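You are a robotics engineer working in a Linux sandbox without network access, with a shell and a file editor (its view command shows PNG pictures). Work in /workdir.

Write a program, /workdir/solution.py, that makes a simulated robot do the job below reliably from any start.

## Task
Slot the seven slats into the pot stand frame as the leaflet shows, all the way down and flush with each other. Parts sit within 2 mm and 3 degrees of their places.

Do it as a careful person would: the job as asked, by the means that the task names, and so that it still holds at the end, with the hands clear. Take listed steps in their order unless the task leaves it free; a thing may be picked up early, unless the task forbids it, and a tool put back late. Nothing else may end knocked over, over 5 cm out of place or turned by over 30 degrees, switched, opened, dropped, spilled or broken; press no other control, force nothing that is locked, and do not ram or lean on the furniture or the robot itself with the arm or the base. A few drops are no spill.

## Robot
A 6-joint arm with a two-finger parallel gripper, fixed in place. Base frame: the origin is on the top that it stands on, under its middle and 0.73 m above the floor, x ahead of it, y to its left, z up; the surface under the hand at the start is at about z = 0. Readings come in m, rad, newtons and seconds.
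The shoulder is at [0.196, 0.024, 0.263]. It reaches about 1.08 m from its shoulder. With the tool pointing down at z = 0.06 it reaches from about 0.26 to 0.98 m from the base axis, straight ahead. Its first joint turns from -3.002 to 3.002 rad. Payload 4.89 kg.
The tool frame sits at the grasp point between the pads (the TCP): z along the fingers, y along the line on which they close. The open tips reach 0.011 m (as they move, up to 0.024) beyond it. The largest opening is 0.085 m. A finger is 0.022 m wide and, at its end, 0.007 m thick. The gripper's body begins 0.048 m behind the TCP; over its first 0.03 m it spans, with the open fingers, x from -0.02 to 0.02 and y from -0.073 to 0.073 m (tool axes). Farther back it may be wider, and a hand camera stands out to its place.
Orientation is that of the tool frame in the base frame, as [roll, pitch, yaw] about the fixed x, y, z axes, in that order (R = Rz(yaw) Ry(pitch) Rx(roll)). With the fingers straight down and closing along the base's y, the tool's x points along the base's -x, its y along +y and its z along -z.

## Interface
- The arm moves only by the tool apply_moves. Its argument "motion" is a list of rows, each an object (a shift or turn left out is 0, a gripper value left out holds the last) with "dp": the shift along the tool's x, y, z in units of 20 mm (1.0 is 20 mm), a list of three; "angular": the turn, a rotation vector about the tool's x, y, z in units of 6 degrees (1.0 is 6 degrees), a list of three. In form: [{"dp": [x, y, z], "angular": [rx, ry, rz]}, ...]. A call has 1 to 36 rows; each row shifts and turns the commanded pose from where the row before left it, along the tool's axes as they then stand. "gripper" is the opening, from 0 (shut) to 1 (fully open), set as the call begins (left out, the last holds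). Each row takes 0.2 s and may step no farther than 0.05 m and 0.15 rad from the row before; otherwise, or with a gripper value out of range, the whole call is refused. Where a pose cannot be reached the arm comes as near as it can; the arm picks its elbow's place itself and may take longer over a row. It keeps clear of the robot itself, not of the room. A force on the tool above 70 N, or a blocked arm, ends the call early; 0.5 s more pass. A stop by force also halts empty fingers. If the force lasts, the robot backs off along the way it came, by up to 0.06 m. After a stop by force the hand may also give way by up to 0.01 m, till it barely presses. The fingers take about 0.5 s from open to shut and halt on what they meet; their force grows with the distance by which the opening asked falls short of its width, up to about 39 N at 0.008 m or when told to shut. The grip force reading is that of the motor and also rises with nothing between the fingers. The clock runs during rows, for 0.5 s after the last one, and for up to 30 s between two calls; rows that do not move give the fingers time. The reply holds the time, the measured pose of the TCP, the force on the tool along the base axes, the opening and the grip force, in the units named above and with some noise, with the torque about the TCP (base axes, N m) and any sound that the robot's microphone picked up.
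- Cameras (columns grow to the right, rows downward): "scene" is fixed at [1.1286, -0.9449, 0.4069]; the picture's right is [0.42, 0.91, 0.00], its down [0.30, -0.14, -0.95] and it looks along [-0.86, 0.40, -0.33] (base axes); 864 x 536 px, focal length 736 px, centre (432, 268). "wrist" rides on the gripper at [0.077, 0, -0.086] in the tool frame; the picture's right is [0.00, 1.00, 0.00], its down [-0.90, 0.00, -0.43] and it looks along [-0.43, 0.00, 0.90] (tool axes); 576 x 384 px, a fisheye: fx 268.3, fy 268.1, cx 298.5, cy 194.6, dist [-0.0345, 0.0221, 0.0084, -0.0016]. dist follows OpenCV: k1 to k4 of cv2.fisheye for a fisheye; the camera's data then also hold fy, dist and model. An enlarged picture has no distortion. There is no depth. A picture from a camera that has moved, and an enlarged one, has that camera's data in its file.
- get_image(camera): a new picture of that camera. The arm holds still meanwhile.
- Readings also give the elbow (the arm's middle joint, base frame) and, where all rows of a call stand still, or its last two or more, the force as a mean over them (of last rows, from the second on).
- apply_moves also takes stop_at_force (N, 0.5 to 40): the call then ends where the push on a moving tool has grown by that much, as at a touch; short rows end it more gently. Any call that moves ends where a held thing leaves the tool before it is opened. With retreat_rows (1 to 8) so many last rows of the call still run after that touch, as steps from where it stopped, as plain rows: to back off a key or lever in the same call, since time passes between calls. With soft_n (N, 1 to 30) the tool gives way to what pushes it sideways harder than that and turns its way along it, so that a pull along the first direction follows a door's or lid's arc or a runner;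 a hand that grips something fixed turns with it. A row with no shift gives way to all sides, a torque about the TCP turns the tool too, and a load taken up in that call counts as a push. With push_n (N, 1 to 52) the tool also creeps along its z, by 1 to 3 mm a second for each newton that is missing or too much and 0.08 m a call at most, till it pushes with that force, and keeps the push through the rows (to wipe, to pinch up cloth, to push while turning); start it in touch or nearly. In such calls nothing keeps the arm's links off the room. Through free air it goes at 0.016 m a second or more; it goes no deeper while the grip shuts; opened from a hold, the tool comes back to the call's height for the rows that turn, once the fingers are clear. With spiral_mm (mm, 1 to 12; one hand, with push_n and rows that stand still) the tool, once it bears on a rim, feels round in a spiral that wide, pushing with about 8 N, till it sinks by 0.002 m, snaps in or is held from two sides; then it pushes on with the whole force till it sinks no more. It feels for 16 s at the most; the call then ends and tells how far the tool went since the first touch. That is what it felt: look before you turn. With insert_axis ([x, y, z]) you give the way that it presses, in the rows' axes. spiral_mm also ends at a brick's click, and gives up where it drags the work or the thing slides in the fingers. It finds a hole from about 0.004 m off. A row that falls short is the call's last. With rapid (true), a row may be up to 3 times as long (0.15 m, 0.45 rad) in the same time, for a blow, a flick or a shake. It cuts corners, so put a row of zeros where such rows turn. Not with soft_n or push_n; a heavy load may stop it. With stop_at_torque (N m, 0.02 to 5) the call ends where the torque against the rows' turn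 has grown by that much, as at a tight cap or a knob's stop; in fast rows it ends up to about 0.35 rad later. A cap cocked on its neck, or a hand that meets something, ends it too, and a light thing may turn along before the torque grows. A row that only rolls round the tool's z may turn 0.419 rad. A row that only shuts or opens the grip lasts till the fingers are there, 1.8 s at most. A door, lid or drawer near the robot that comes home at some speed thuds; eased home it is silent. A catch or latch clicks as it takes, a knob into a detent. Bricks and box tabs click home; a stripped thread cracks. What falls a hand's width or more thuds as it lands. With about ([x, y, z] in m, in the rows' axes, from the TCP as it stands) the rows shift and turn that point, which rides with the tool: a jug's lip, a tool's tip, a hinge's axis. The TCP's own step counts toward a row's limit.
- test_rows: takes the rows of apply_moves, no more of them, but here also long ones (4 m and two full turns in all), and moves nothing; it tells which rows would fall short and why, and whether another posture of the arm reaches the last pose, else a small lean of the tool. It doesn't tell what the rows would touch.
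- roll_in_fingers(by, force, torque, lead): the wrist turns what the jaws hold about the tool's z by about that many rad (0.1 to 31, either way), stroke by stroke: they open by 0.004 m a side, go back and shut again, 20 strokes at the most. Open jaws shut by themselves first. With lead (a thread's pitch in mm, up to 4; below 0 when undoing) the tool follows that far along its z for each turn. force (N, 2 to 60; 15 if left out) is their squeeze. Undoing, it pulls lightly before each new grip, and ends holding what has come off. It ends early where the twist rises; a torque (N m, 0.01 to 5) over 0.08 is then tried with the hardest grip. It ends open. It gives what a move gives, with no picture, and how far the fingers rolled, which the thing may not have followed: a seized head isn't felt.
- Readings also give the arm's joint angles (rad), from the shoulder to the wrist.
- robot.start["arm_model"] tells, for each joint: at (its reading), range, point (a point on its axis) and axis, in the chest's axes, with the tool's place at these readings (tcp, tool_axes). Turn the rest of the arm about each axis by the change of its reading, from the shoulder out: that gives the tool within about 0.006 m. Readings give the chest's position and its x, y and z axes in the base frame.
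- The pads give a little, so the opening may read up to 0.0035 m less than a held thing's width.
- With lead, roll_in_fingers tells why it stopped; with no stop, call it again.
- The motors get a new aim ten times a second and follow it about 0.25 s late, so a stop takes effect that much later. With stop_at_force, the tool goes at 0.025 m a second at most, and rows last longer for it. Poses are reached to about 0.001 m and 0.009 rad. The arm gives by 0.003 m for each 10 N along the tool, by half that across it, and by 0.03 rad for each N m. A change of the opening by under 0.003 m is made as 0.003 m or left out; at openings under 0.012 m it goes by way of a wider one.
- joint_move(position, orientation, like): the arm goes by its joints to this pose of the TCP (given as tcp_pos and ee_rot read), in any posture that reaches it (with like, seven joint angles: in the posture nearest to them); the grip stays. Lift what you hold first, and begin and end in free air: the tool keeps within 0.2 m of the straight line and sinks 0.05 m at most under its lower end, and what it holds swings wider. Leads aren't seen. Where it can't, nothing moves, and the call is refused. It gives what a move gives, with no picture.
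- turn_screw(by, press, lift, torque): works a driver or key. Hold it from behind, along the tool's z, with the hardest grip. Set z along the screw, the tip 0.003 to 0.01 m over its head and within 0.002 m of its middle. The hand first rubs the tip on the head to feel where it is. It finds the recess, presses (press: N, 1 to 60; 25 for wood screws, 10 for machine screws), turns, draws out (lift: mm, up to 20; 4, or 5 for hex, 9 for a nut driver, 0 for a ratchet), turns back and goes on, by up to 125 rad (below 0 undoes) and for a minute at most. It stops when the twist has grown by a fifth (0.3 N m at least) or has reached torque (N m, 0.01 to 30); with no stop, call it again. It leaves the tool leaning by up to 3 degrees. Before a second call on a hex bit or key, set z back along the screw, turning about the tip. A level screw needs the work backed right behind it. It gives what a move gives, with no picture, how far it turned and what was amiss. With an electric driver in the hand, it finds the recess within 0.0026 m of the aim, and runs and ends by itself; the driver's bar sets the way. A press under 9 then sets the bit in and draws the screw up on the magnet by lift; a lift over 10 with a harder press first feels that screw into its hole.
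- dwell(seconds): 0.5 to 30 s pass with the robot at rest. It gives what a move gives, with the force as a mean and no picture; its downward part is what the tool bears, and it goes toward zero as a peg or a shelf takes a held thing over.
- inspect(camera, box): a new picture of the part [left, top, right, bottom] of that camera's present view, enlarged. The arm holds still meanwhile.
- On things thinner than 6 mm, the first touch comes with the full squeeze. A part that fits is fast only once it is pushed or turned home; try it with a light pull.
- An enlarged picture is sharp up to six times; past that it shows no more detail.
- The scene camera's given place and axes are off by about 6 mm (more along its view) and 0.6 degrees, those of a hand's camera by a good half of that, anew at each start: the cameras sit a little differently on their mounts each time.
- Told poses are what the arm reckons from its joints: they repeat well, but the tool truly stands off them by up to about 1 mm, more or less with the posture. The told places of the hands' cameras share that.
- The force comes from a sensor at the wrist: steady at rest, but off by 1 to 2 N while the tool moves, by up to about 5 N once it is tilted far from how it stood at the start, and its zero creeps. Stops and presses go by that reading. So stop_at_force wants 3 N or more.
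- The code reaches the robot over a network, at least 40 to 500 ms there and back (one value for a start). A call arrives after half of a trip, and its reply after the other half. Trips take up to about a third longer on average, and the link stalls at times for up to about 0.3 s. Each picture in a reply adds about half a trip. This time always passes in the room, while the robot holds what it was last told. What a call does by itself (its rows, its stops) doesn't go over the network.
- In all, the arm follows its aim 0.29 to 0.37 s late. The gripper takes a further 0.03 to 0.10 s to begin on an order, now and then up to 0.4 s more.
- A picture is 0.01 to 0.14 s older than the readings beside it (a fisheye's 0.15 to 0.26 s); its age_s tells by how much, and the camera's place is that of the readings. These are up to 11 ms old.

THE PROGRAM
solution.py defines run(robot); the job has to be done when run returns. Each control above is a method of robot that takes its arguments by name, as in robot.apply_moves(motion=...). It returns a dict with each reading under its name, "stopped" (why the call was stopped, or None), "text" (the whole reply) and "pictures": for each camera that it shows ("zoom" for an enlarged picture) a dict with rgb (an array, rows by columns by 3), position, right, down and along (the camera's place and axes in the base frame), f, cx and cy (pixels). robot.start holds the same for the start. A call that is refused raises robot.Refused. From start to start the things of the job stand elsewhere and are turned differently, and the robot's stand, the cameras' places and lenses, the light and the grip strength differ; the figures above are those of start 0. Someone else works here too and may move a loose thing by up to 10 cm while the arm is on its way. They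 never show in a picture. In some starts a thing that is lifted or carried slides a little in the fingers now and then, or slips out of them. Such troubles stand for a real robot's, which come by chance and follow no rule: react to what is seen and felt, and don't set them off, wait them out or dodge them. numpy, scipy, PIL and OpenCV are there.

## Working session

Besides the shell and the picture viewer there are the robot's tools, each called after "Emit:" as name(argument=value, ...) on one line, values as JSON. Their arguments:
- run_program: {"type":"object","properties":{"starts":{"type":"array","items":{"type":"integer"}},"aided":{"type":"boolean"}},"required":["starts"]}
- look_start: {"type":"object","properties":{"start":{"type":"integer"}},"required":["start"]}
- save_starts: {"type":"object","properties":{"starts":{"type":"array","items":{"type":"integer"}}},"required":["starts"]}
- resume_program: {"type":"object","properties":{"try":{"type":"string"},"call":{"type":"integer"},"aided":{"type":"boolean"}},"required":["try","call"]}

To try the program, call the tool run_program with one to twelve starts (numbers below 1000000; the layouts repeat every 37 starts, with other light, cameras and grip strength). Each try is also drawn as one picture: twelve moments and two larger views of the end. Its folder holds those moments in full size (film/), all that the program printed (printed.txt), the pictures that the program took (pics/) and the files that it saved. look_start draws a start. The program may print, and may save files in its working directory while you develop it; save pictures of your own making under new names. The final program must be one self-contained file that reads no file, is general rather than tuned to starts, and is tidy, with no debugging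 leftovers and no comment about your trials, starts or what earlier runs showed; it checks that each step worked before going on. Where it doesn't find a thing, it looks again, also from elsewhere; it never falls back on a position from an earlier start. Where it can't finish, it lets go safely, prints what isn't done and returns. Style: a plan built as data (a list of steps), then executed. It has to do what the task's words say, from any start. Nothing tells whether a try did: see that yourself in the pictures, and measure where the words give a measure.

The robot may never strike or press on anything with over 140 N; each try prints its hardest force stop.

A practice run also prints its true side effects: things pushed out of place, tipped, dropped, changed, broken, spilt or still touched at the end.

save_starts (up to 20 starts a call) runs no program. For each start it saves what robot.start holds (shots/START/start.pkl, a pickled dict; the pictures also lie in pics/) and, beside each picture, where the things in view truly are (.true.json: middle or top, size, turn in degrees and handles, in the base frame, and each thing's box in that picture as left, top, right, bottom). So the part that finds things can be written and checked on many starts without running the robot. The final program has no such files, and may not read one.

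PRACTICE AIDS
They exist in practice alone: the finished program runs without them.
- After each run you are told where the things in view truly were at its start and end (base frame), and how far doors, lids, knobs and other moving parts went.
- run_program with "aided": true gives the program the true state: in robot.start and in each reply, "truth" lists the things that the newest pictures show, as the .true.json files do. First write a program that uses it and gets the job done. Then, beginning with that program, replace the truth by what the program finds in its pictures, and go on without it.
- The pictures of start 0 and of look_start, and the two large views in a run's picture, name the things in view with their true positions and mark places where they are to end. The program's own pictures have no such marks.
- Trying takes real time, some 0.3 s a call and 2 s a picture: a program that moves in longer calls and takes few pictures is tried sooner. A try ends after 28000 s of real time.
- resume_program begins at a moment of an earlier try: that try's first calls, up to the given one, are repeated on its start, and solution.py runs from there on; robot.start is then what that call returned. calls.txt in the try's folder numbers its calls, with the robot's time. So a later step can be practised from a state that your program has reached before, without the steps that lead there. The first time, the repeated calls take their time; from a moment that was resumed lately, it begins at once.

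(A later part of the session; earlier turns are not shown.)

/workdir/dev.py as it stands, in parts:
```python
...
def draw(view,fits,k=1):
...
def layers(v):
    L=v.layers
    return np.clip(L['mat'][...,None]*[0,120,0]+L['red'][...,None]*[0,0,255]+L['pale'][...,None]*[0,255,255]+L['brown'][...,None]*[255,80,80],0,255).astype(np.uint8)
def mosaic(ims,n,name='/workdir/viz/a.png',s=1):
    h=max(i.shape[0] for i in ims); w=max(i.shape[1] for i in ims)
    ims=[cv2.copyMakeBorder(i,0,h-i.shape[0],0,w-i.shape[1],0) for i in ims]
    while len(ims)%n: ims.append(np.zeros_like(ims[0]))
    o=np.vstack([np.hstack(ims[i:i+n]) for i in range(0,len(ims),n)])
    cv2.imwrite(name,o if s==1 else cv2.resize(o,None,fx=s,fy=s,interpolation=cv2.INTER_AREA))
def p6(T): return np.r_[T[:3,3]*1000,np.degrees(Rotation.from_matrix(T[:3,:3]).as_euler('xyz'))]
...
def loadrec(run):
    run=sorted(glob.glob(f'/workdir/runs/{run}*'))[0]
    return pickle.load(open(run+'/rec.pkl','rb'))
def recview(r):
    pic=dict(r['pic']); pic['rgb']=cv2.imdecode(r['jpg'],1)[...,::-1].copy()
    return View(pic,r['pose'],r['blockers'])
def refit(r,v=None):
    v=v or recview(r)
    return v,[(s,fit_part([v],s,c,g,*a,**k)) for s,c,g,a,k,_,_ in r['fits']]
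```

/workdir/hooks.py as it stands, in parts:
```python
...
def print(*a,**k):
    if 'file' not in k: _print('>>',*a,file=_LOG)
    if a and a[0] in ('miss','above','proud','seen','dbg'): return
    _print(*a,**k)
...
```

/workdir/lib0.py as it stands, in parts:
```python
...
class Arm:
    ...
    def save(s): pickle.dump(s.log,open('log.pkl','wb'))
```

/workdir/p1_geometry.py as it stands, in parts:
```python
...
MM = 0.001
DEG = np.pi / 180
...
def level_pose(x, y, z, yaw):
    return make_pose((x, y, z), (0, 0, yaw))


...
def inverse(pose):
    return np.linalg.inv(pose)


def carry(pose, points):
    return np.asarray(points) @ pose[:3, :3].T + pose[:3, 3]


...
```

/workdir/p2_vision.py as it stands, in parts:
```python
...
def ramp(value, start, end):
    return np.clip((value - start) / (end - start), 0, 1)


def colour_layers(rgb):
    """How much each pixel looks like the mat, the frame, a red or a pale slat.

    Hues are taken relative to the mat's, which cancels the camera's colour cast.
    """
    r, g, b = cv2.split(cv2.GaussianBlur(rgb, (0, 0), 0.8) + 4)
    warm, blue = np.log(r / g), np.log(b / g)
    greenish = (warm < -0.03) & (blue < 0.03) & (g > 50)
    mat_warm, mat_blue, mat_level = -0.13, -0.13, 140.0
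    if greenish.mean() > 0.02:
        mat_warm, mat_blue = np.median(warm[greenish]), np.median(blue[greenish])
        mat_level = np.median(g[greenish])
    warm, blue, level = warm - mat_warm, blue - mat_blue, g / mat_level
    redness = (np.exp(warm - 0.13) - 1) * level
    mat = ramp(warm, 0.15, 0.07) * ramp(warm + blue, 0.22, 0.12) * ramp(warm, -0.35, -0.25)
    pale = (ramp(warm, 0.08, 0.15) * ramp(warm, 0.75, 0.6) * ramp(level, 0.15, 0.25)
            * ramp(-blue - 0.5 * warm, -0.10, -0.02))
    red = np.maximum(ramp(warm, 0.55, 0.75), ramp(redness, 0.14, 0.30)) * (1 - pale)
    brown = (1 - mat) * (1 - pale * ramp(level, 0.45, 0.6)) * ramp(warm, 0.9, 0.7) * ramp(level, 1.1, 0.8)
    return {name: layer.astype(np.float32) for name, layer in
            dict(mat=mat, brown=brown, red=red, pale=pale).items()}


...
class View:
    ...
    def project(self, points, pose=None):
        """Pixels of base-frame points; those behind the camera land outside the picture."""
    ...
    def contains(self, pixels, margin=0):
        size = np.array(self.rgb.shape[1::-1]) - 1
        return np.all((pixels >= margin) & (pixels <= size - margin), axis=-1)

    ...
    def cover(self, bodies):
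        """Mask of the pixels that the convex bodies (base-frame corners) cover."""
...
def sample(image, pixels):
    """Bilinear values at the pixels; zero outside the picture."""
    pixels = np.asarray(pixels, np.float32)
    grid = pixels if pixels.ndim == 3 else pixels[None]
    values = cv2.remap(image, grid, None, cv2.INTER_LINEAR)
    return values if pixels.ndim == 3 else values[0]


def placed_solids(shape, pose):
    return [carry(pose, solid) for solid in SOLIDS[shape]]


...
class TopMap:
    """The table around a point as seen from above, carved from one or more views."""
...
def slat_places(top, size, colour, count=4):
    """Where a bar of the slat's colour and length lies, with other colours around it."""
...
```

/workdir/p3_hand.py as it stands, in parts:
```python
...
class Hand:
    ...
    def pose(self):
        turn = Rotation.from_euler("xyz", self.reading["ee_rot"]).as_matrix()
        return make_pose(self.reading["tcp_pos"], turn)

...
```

Emit:
run_program(starts=[21], aided=true)

```text
start 21: the program ran to its end; ended at 1 s after 10 calls; force stops 0; side effects: none; picture: runs/018_start21/film.png
truly, at the start (base frame, m): pot stand frame middle [0.249, -0.659, 0.01], turned -63.0 degrees; long pale slat middle [0.364, -0.788, 0.01], turned -135.0 degrees; long red slat middle [0.368, -0.731, 0.01], turned -135.0 degrees; long pale slat middle [0.381, -0.842, 0.01], turned 55.0 degrees; short red slat middle [0.353, -0.386, 0.01], turned 120.0 degrees; short pale slat middle [0.133, -0.529, 0.01], turned -132.0 degrees; short pale slat middle [0.1, -0.433, 0.01], turned 9.0 degrees; short red slat middle [0.431, -0.559, 0.01], turned 155.0 degrees; wiring chart middle [-0.335, -0.42, 0.133], turned 135.0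 degrees; pot stand leaflet middle [0.094, -0.862, 0.133], turned 134.0 degrees
truly, at the end (base frame, m): pot stand frame middle [0.249, -0.659, 0.01], turned -63.0 degrees; long pale slat middle [0.364, -0.788, 0.01], turned -135.0 degrees; long red slat middle [0.368, -0.731, 0.01], turned -135.0 degrees; long pale slat middle [0.381, -0.842, 0.01], turned 55.0 degrees; short red slat middle [0.353, -0.386, 0.01], turned 120.0 degrees; short pale slat middle [0.133, -0.529, 0.01], turned -132.0 degrees; short pale slat middle [0.1, -0.433, 0.01], turned 9.0 degrees; short red slat middle [0.431, -0.559, 0.01], turned 155.0 degrees; wiring chart middle [-0.335, -0.42, 0.133], turned 135.0 degrees; pot stand leaflet middle [0.094, -0.862, 0.133], turned 134.0 degrees
zero every row is in reach
up would fall short: row 1 (row 1: the arm would meet the robot's body; short by 0.025 m and 0.0 rad; no clear posture reaches the last pose from here; it does with the tool turned by [0.0, 0.262, 0.0] rad about the base axes)
down every row is in reach
out every row is in reach
inn would fall short: row 1 (row 1: the arm would meet the robot's body; short by 0.029 m and 0.0 rad; no clear posture reaches the last pose from here; it does with the tool turned by [0.192, 0.192, 0.0] rad about the base axes)
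side every row is in reach
side5 every row is in reach
side10 every row is in reach
back would fall short: row 1 (row 1: the arm would meet the robot's body; short by 0.026 m and 0.0 rad; no clear posture reaches the last pose from here; it does with the tool turned by [0.192, 0.192, 0.0] rad about the base axes)
upside every row is in reach
```

```bash
cd /workdir && cat > t13.py <<'E'
from dev import *
R=loadrec(sys.argv[1]); ns=list(map(int,sys.argv[2:]))
vs=[recview(R[n]) for n in ns]
c=R[ns[0]]['tool'][:2,3]
top=TopMap(vs,c,0.46,2*MM)
a=np.vstack([np.hstack([v.rgb[...,::-1].astype(np.uint8) for v in vs]),np.hstack([layers(v) for v in vs])])
b=cv2.resize(layers(top)[::-1],(768,768))
cv2.imwrite('viz/a.png',np.vstack([a,cv2.copyMakeBorder(b,0,0,0,a.shape[1]-768,0)]))
for sz in('long','short'):
  for col in('red','pale'): print(sz,col,[(round(s,2),*[int(x) for x in p6(p)[[0,1,5]]]) for s,p in slat_places(top,sz,col,5)])
E
python3 t13.py 017_start12 52 53 54; grep "places short pale" runs/017_start12/log.txt | cut -c1-200
```

```text
long red [(0.27, 349, -651, 120), (0.12, 243, -469, 164), (0.09, 271, -577, 147), (0.09, 225, -477, 164), (0.07, 361, -665, 120)]
long pale [(0.53, 379, -633, 120), (0.47, 321, -671, 120), (0.44, 31, -387, 132), (0.32, 61, -437, 63), (0.28, 549, -857, 36)]
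short red [(0.92, 209, -443, 15), (0.49, 263, -513, 28), (0.17, 357, -669, 123), (0.14, 225, -489, 79), (0.13, 339, -631, 123)]
short pale [(0.61, 47, -405, 135), (0.55, 43, -477, 44), (0.49, 745, -451, 132), (0.46, 335, -695, 115), (0.45, 339, -635, 28)]
    places short pale [(0.98, 131, -581, 100), (0.72, 445, -777, 36), (0.67, 425, -413, 151), (0.64, 471, -753, 48), (0.58, 391, -397, 159), (0.55, 379, -495, 139)]
    places short pale [(0.99, 133, -589, 100), (0.44, 45, -483, 36), (0.29, 99, -507, 123), (0.28, 129, -667, 75), (0.21, 81, -503, 139), (0.19, 117, -651, 67)]
    places short pale [(0.98, 131, -581, 100), (0.72, 445, -777, 36), (0.67, 425, -413, 151), (0.64, 471, -753, 48), (0.58, 391, -397, 159), (0.55, 379, -495, 139)]
    places short pale [(0.78, 377, -491, 144), (0.11, 389, -505, 147), (0.03, 367, -523, 108), (0.03, 357, -507, 108), (0.02, 383, -537, 103), (0.01, 341, -497, 100)]
    places short pale [(0.61, 47, -405, 135), (0.56, 43, -477, 44), (0.48, 745, -451, 132), (0.46, 337, -695, 115), (0.44, 339, -637, 28), (0.42, 385, -489, 127)]
    places short pale [(0.59, 45, -405, 135), (0.56, 43, -477, 44), (0.44, 339, -635, 28), (0.44, 335, -695, 115), (0.4, 395, -659, 127), (0.37, 79, -429, 63)]
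```

View /workdir/viz/a.png

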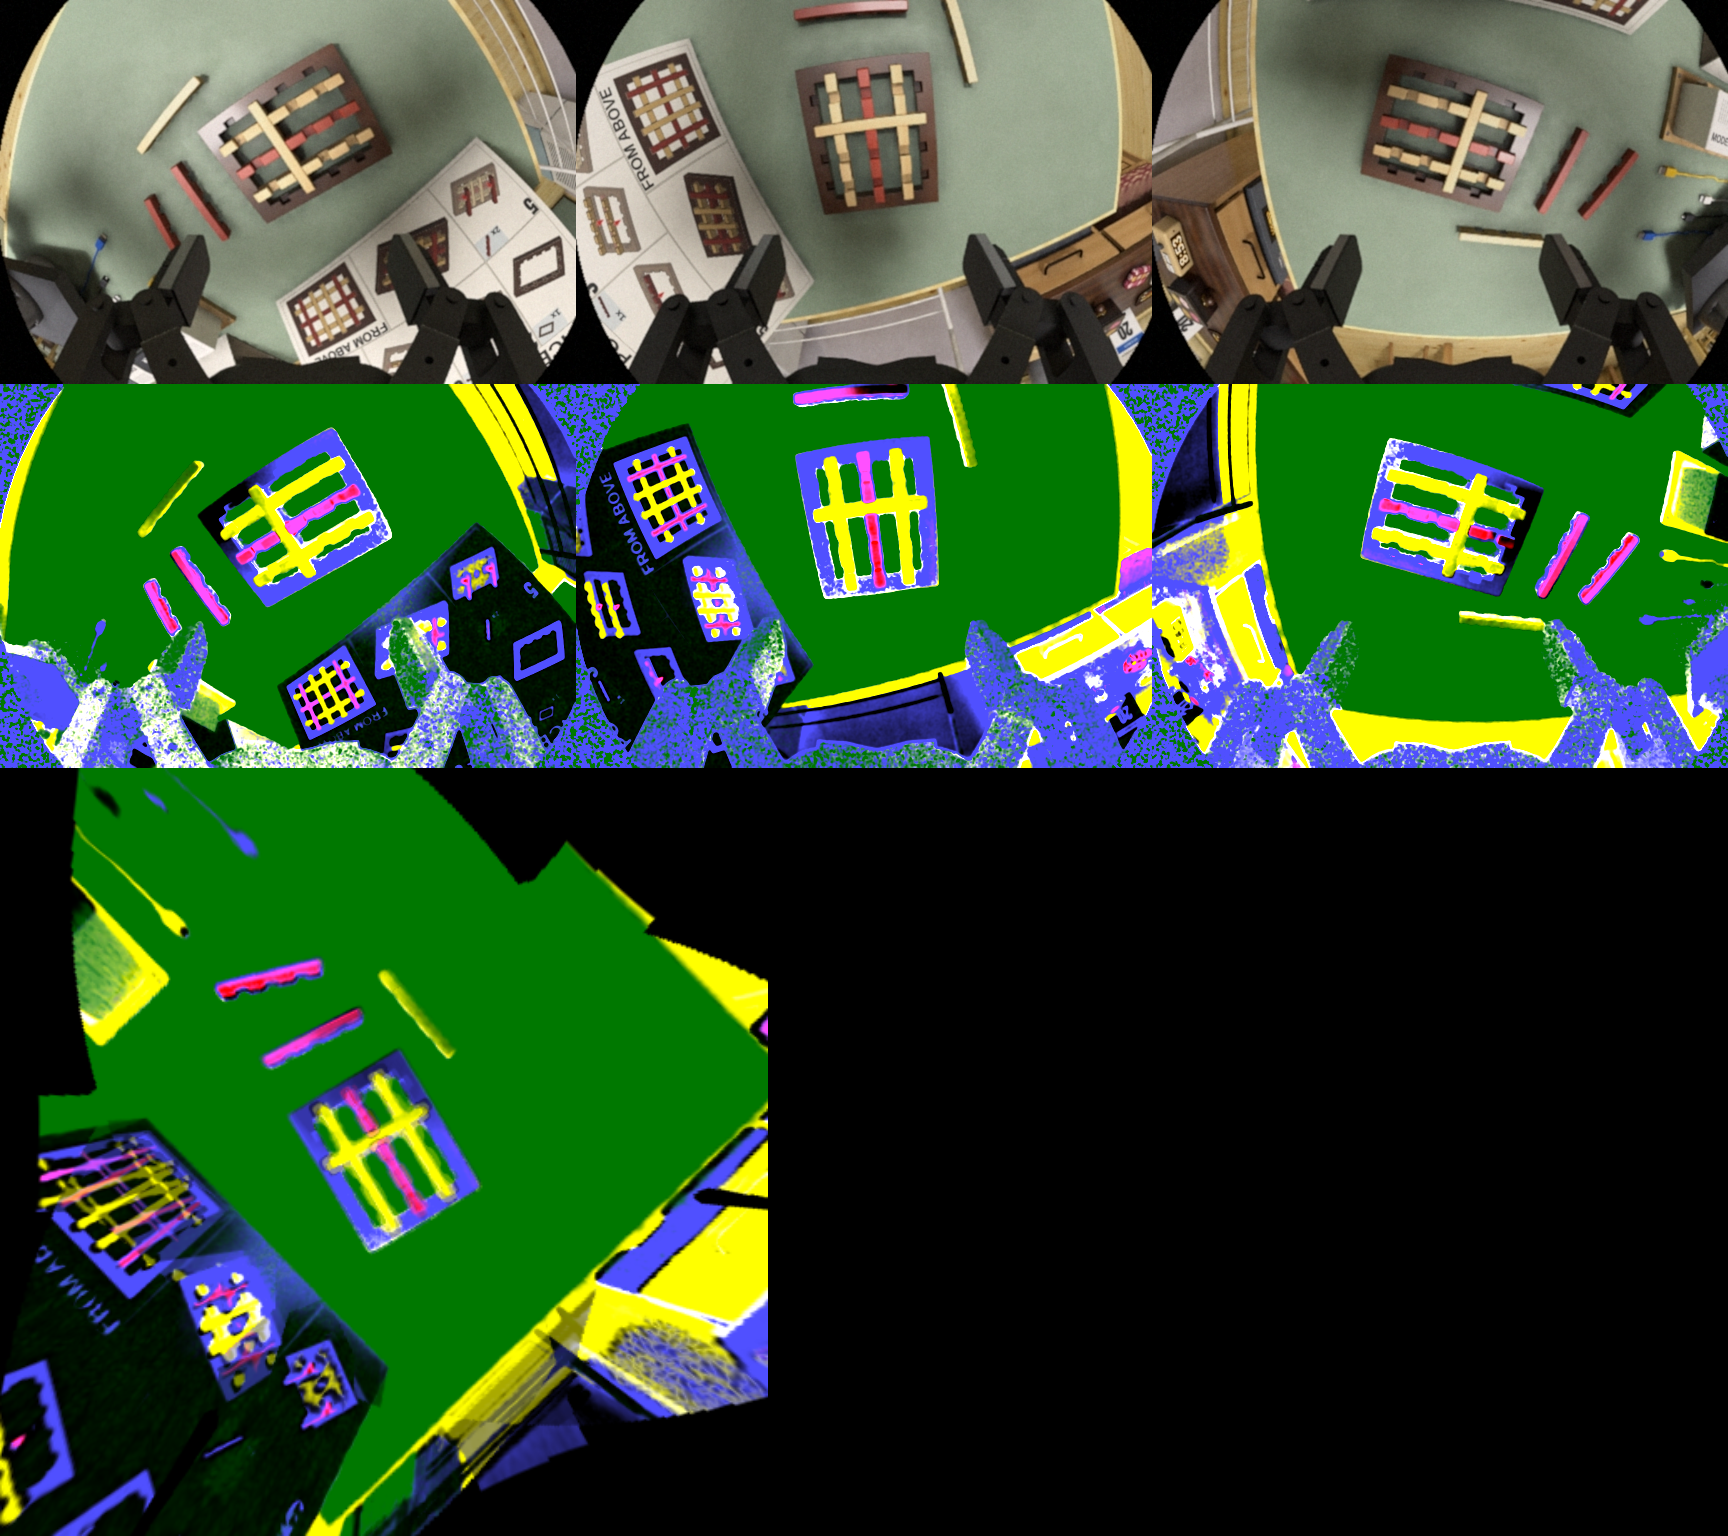

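```bash
cd /workdir && cat > col2.py <<'E'
from dev import *
out=[]
def feats(rgb):
    r, g, b = cv2.split(cv2.GaussianBlur(rgb, (0, 0), 0.8) + 4)
    warm, blue = np.log(r / g), np.log(b / g)
    gr = (warm < -0.03) & (blue < 0.03) & (g > 50)
    return warm-np.median(warm[gr]),blue-np.median(blue[gr]),g/np.median(g[gr]),(np.median(warm[gr]),np.median(blue[gr]),np.median(g[gr]))
rng=np.random.default_rng(0)
for run in sorted(glob.glob('runs/01[167]_*')):
    R=pickle.load(open(run+'/rec.pkl','rb')); ms=[]
    for n,r in enumerate(R):
        if not r.get('truth') or n<2 or (n%2 and r['who'] not in('survey','calibrate')): continue
        v=recview(r); w,b,l,m=feats(v.rgb); ms.append(m)
        things=[t for t in r['truth'] if ('slat' in t['name'] or 'frame' in t['name']) and t['tilt']<2]
        bodies={id(t):placed_solids('frame' if 'frame' in t['name'] else t['name'].split()[0],level_pose(*t['centre'],t['yaw']*DEG)) for t in things}
        allm=cv2.dilate(v.cover(sum(bodies.values(),[])),np.ones((9,9)))
        for t in things:
            P=level_pose(*t['centre'],t['yaw']*DEG)
            if 'frame' in t['name']:
                x=rng.uniform(-.088,.088,12); pts=np.c_[x,np.sign(x*1e4%2-1)*.07,x*0+.01]; k=2
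            else:
                sz=t['name'].split()[0]; x=rng.uniform(-.058,.058,8) if sz=='short' else rng.choice([-.072,-.036,0,.036,.072],8)+rng.uniform(-.005,.005,8)
                pts=np.c_[x,x*0,x*0+.01]; k=0 if 'pale' in t['name'] else 1
            px=v.project(carry(P,pts))
            oth=cv2.dilate(v.cover([s for u in things if u is not t and u['centre'][2]>t['centre'][2]-.001 for s in bodies[id(u)]]),np.ones((5,5)))
            ok=(sample(v.clear*(1-oth),px)>.99)&v.contains(px,3)&(np.linalg.norm(carry(P,pts)[:,:2]-v.pose[:2,3],axis=1)<1.1*v.pose[2,3])
            if ok.any(): out+=[(k,a,c,d,int(run.split('start')[1])) for a,c,d in zip(*[sample(q,px[ok]) for q in(w,b,l)])]
        F=[t for t in things if 'frame' in t['name']]
        if F:
            P=level_pose(*F[0]['centre'],F[0]['yaw']*DEG); a=rng.uniform(0,6.28,30); pts=np.c_[np.cos(a),np.sin(a),a*0]*rng.uniform(0.09,.125,30)[:,None]-[0,0,.01]
            px=v.project(carry(P,pts)); ok=(sample(v.clear*(1-allm),px)>.99)&v.contains(px,3)
            if ok.any(): out+=[(3,a,c,d,int(run.split('start')[1])) for a,c,d in zip(*[sample(q,px[ok]) for q in(w,b,l)])]
    if ms: print(run,np.min(ms,0),np.max(ms,0))
np.save('col2.npy',np.array(out))
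E
python3 col2.py; cat > col3.py <<'E'
import numpy as np,cv2
D=np.load('col2.npy'); cols=[(0,200,230),(0,0,255),(255,80,80),(0,160,0)]
ims=[]
for (i,x0,x1),(j,y0,y1) in (((1,-.3,1.3),(2,-.7,.5)),((1,-.3,1.3),(3,0,2.2))):
    im=np.full((800,800,3),255,np.uint8)
    for t in np.arange(-1,2.3,.1):
        x=int((t-x0)/(x1-x0)*800); y=int(800-(t-y0)/(y1-y0)*800)
        cv2.line(im,(x,0),(x,800),(225,)*3); cv2.line(im,(0,y),(800,y),(225,)*3)
        cv2.putText(im,'%.1f'%t,(x,795),0,.4,0); cv2.putText(im,'%.1f'%t,(0,y),0,.4,0)
    for d in D[np.random.permutation(len(D))]:
        cv2.circle(im,(int((d[i]-x0)/(x1-x0)*800),int(800-(d[j]-y0)/(y1-y0)*800)),1,cols[int(d[0])],-1)
    ims.append(im)
cv2.imwrite('viz/a.png',np.hstack(ims))
E
python3 col3.py
```

```text
runs/011_start0 [ -0.11  -0.14 116.62] [ -0.1   -0.12 168.92]
runs/011_start1 [ -0.13  -0.14 110.65] [ -0.12  -0.11 200.54]
runs/011_start13 [ -0.14  -0.14 130.27] [ -0.14  -0.11 204.59]
runs/011_start2 [ -0.1   -0.16 111.65] [ -0.09  -0.14 166.41]
runs/016_start0 [ -0.11  -0.14 112.77] [ -0.1   -0.12 166.75]
runs/016_start2 [ -0.1   -0.16 110.09] [ -0.09  -0.14 164.36]
runs/016_start4 [ -0.09  -0.22 111.7 ] [ -0.09  -0.2  176.5 ]
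runs/016_start5 [ -0.15  -0.15 123.97] [ -0.14  -0.12 173.23]
runs/016_start6 [ -0.1   -0.12 117.37] [ -0.09  -0.09 159.02]
runs/016_start7 [ -0.15  -0.1  132.82] [ -0.14  -0.08 179.85]
runs/016_start8 [ -0.13  -0.14 117.64] [ -0.12  -0.12 173.75]
runs/016_start9 [ -0.12  -0.11 112.24] [ -0.1   -0.1  156.58]
runs/017_start10 [ -0.1   -0.15 112.45] [ -0.09  -0.11 174.88]
runs/017_start11 [ -0.14  -0.14 119.5 ] [ -0.13  -0.12 192.11]
runs/017_start12 [ -0.07  -0.15 134.61] [ -0.06  -0.14 182.65]
runs/017_start14 [ -0.14  -0.17 108.22] [ -0.13  -0.15 146.34]
runs/017_start15 [ -0.14  -0.2  118.42] [ -0.13  -0.17 172.93]
runs/017_start16 [ -0.17  -0.1  114.78] [ -0.16  -0.08 169.01]
runs/017_start17 [ -0.1   -0.14 129.2 ] [ -0.09  -0.13 181.  ]
runs/017_start18 [ -0.06  -0.15 155.57] [ -0.06  -0.14 189.05]
runs/017_start19 [ -0.16  -0.12 138.85] [ -0.15  -0.09 186.86]
runs/017_start20 [ -0.15  -0.12 121.46] [ -0.14  -0.09 173.02]
runs/017_start21 [ -0.13  -0.08 167.78] [ -0.12  -0.08 182.85]
runs/017_start27 [ -0.15  -0.08 102.88] [ -0.14  -0.07 137.24]
```

View /workdir/viz/a.png

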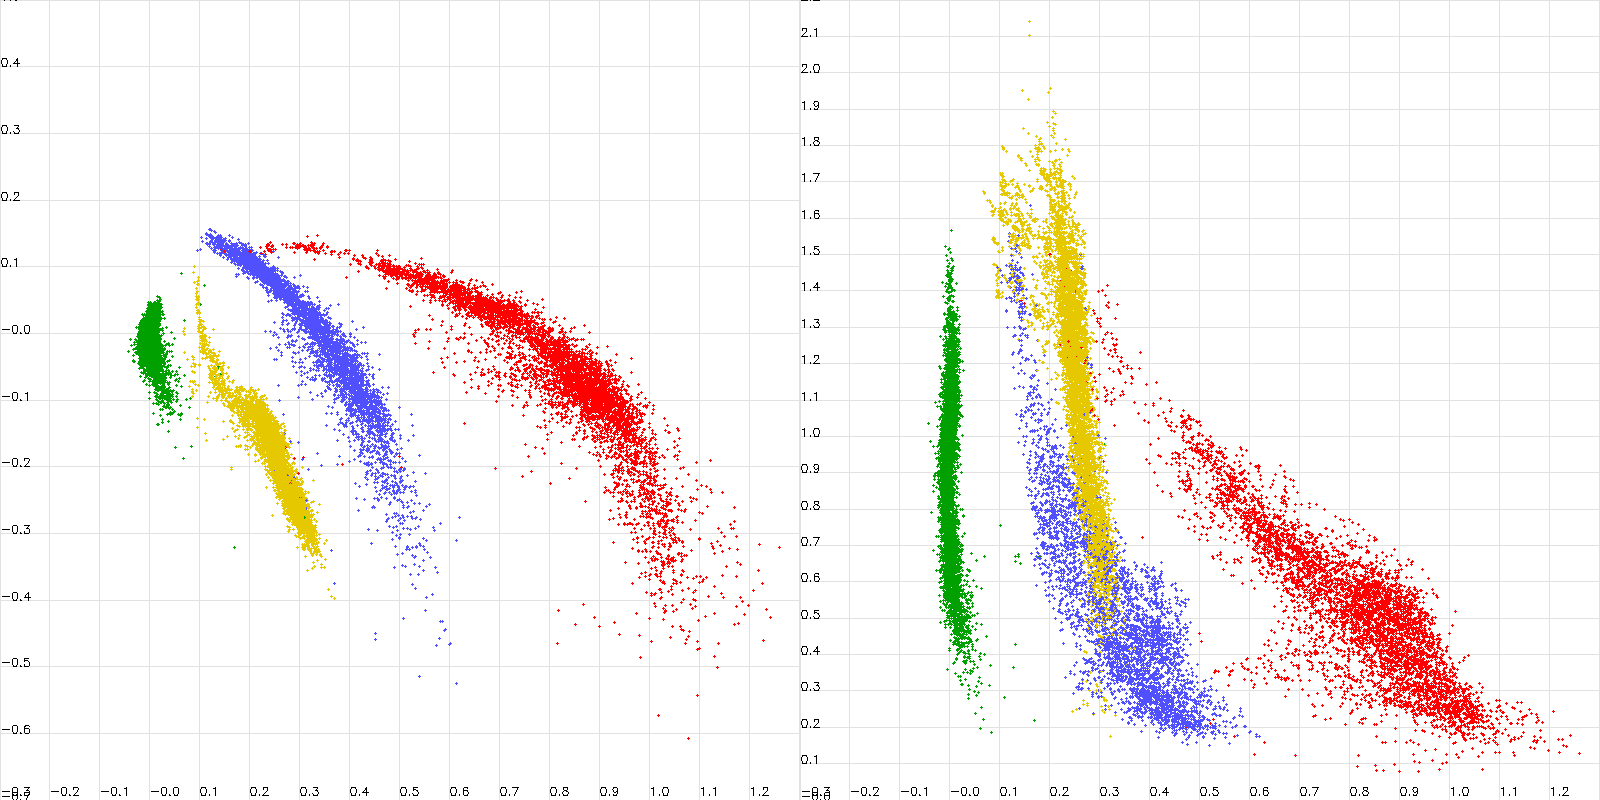

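```bash
cd /workdir && for s in 11 17 27; do echo == $s; grep -A14 -m1 TROUBLE runs/017_start$s/log.txt | grep "TRUE\|view" | cut -c1-120; grep -B12 -m2 "no such" runs/017_start$s/log.txt | grep "places\|fit look\|view.*look" | head -8 | cut -c1-200; done; grep -B2 -m1 "shifted" runs/017_start12/log.txt | head -3 | cut -c1-100;  grep -B3 -m1 "shifted" runs/017_start12/log.txt | head -1
```

```text
== 11
      TRUE short red slat [471, -632, 6] 119.0 90 [0.0, 0.012]
  view 35 recover
  view 37 spot_frame
  view 38 survey
  view 39 survey
  view 40 survey
    places short red [(0.98, 470, -632, 120), (0.42, 182, -590, 48), (0.13, 218, -620, 132), (0.08, 232, -608, 115), (0.08, 206, -634, 159), (0.07, -1, -728, 44)]
  view 45 look_closely
    places short red [(0.99, 466, -632, 120), (0.03, 478, -646, 127), (0.01, 464, -614, 108), (0.0, 444, -616, 139), (0.0, 452, -646, 147), (0.0, 484, -666, 112)]
    fit look_closely short red sup 0.37 [0.33 1.   0.   1.  ] n 94 at [ 468.25 -634.09    9.88    0.      0.    119.41] chg [-1.86 -0.64 -0.12  0.    0.   -0.59]
    places short red [(0.97, 471, -632, 120), (0.41, 183, -590, 48), (0.14, 217, -618, 132), (0.08, 233, -608, 115), (0.08, 207, -634, 159), (0.07, 229, -632, 144)]
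  view 56 look_closely
    places short red [(0.98, 467, -632, 120), (0.02, 479, -646, 127), (0.01, 465, -614, 108), (0.0, 389, -610, 28), (0.0, 395, -628, 12), (0.0, 487, -666, 112)]
    fit look_closely short red sup 0.36 [0.33 1.   0.   1.  ] n 91 at [ 468.34 -633.87    9.9     0.      0.    119.44] chg [-1.73 -0.54 -0.1   0.    0.   -0.56]
== 17
  view 11 recover
  view 13 spot_frame
  view 14 survey
  view 15 survey
  view 16 survey
    places long pale [(0.44, 216, -692, 132), (0.37, -43, -478, 63), (0.33, -31, -510, 112), (0.32, 374, -970, 44), (0.26, -11, -548, 171), (0.25, 254, -686, 31)]
    places long pale [(0.46, 216, -690, 135), (0.36, -43, -478, 63), (0.33, -29, -512, 112), (0.32, 374, -970, 44), (0.26, -11, -548, 171), (0.26, 254, -686, 31)]
    places long pale [(0.5, 218, -692, 132), (0.36, -43, -478, 63), (0.34, -31, -510, 112), (0.28, 374, -970, 44), (0.26, -11, -548, 171), (0.25, -13, -506, 123)]
    places long pale [(0.47, 216, -690, 135), (0.36, -43, -478, 63), (0.33, -31, -510, 112), (0.32, 374, -970, 44), (0.26, -11, -548, 171), (0.24, 388, -956, 56)]
== 27
  view 22 recover
  view 24 spot_frame
  view 25 survey
  view 26 survey
  view 27 survey
    places long pale [(0.96, 639, -721, 115), (0.64, 347, -733, 79), (0.32, 131, -515, 63), (0.32, 671, -769, 127), (0.29, 387, -549, 7), (0.26, 111, -403, 139)]
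  view 21 look_closely
    places long pale [(0.91, 637, -723, 115), (0.33, 685, -853, 44), (0.24, 665, -789, 108), (0.22, 667, -771, 123), (0.18, 687, -767, 139), (0.15, 653, -819, 88)]
    fit look_closely long pale sup 0.69 [1.   1.   1.02 1.  ] n 163 at [ 636.91 -718.7     9.77    0.      0.    117.14] chg [ 4.46 -1.01 -0.23  0.    0.    1.14]
  view 15 sight_seat
    fit sight_seat long pale sup 0.67 [0.   0.11 0.85 0.99] n 176 at [ 318.34 -668.73   43.78    0.1
>> TROUBLE place [Seat(size='long', colour='pale', offset=0.036000000000000004)] the slat has shifte
      TRUE long pale slat [320, -669, 43] 121.0 0 [0.033, 0.054]
```

```bash
cd /workdir && cat > t14.py <<'E'
from dev import *
ims=[]
for a in sys.argv[1:]:
    run,n=a.split(':'); r=loadrec(run)[int(n)]
    v,f=refit(r); ims.append(draw(v,f,float(os.environ.get('K',1.3))))
    for (s,x),o in zip(f,r['fits']): print(a,s,'%.2f'%x.support,x.sides,p6(inverse(o[2])@x.pose),p6(x.pose))
mosaic(ims,int(os.environ.get('N',2)))
E
grep -A8 "held up" runs/017_start17/log.txt | grep "view\|TRUE" | head -3; python3 t14.py 017_start12:15 017_start27:21 017_start11:45 017_start17:$(grep -A8 "held up" runs/017_start17/log.txt | grep "view" | head -1 | awk '{print $2}')
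```

```text
      TRUE long red slat [240, -664, 18] 135.0 0 [0.008, 0.028]
      TRUE long pale slat [252, -683, 34] -152.0 90 [0.028, 0.04]
  view 27 recover
017_start12:15 long 0.67 [0.   0.11 0.85 0.99] [ 0.03  0.37  0.37 -0.04  0.91 -0.5 ] [ 318.34 -668.73   43.78    0.17    0.74  120.8 ]
017_start27:21 long 0.69 [1.   1.   1.02 1.  ] [ 4.46 -1.01 -0.23  0.    0.    1.14] [ 636.91 -718.7     9.77    0.      0.    117.14]
017_start11:45 short 0.37 [0.33 1.   0.   1.  ] [-1.86 -0.64 -0.12  0.    0.   -0.59] [ 468.25 -634.09    9.88    0.      0.    119.41]
```

View /workdir/viz/a.png

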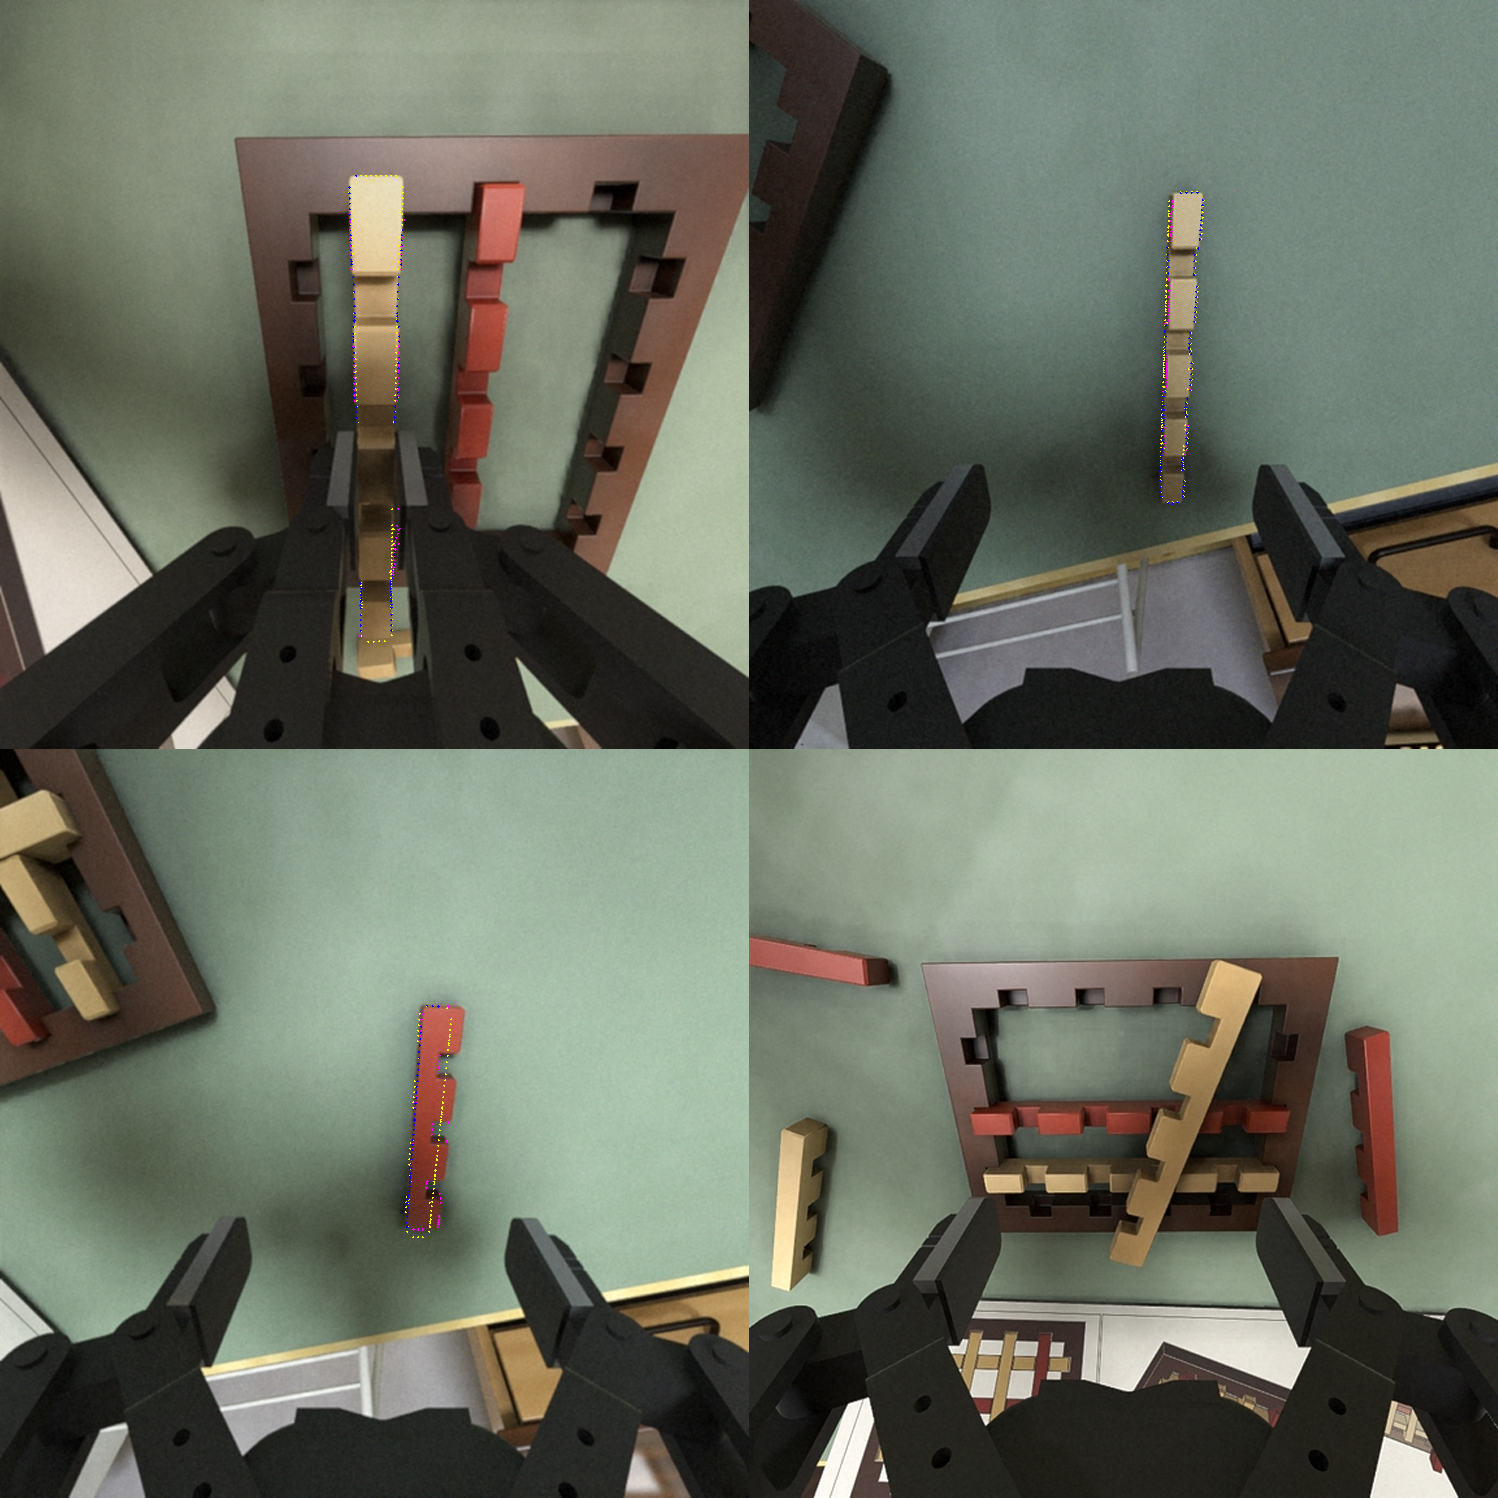

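```bash
cd /workdir && cp p2_vision.py p2_old.txt && python3 - <<'E'
s=open('p2_vision.py').read()
old=s[s.index('    redness = (np.exp'):s.index('    return {name: layer.astype')]
new='''    shade = 0.06 * ramp(level, 1.1, 0.5)
    mat = ramp(warm - shade, 0.10, 0.045) * ramp(warm + blue, 0.19, 0.10) * ramp(warm, -0.35, -0.25)
    pale = (ramp(warm - shade, 0.045, 0.10) * ramp(blue + 1.2 * warm, 0.25, 0.17)
            * ramp(blue, -0.9, -0.7) * ramp(level, 0.15, 0.25))
    red = ramp(warm - np.minimum(0.43 - 1.55 * blue, 0.68), -0.06, 0.06) * ramp(warm, 0.17, 0.24) * (1 - pale)
    brown = (1 - mat) * (1 - pale * ramp(level, 0.45, 0.6)) * ramp(warm, 0.9, 0.7) * ramp(level, 1.1, 0.8)
'''
s=s.replace(old,new)
s=s.replace('''    Hues are taken relative to the mat's, which cancels the camera's colour cast.
''','''    Hues are taken relative to the mat's, which cancels the camera's colour cast. Sheen
    draws all three woods toward white, so the bounds between them fan out from there.
''')
open('p2_vision.py','w').write(s)
E
python3 t13.py 017_start12 52 53 54; grep -h "fit sight_seat \(short\|long\)" runs/01[67]*/log.txt | sed 's/.*chg//' | tr -d '[]' | awk '{if($1*$1>4||$3*$3>4||$5*$5>3) print}'
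```

```text
long red [(0.37, 349, -651, 120), (0.13, 241, -471, 164), (0.12, 209, -865, 139), (0.1, 223, -481, 159), (0.1, 271, -577, 147)]
long pale [(0.62, 319, -669, 120), (0.58, 379, -631, 120), (0.5, 31, -385, 132), (0.3, 691, -709, 48), (0.28, 539, -857, 39)]
short red [(0.94, 209, -443, 12), (0.69, 261, -515, 28), (0.19, 79, -751, 39), (0.16, 337, -633, 115), (0.15, 173, -859, 112)]
short pale [(0.96, 387, -485, 127), (0.58, 45, -405, 135), (0.5, 41, -475, 44), (0.47, 743, -451, 132), (0.47, 339, -635, 28)]
  0.21  0.11 -2.77  0.05  0.16 -0.07
  2.11 -0.13  0.22  0.01  0.25 -0.06
  0.17 -0.08 -2.21 -0.03  0.11 -0.18
  2.4  -0.2   0.18 -0.01 -0.02  0.15
  2.41 -0.09  0.02  0.01  0.24 -0.13
  2.13 -0.07  0.41  0.02 -0.24 -0.08
  2.36  0.14  0.27 -0.03  0.14  0.24
```

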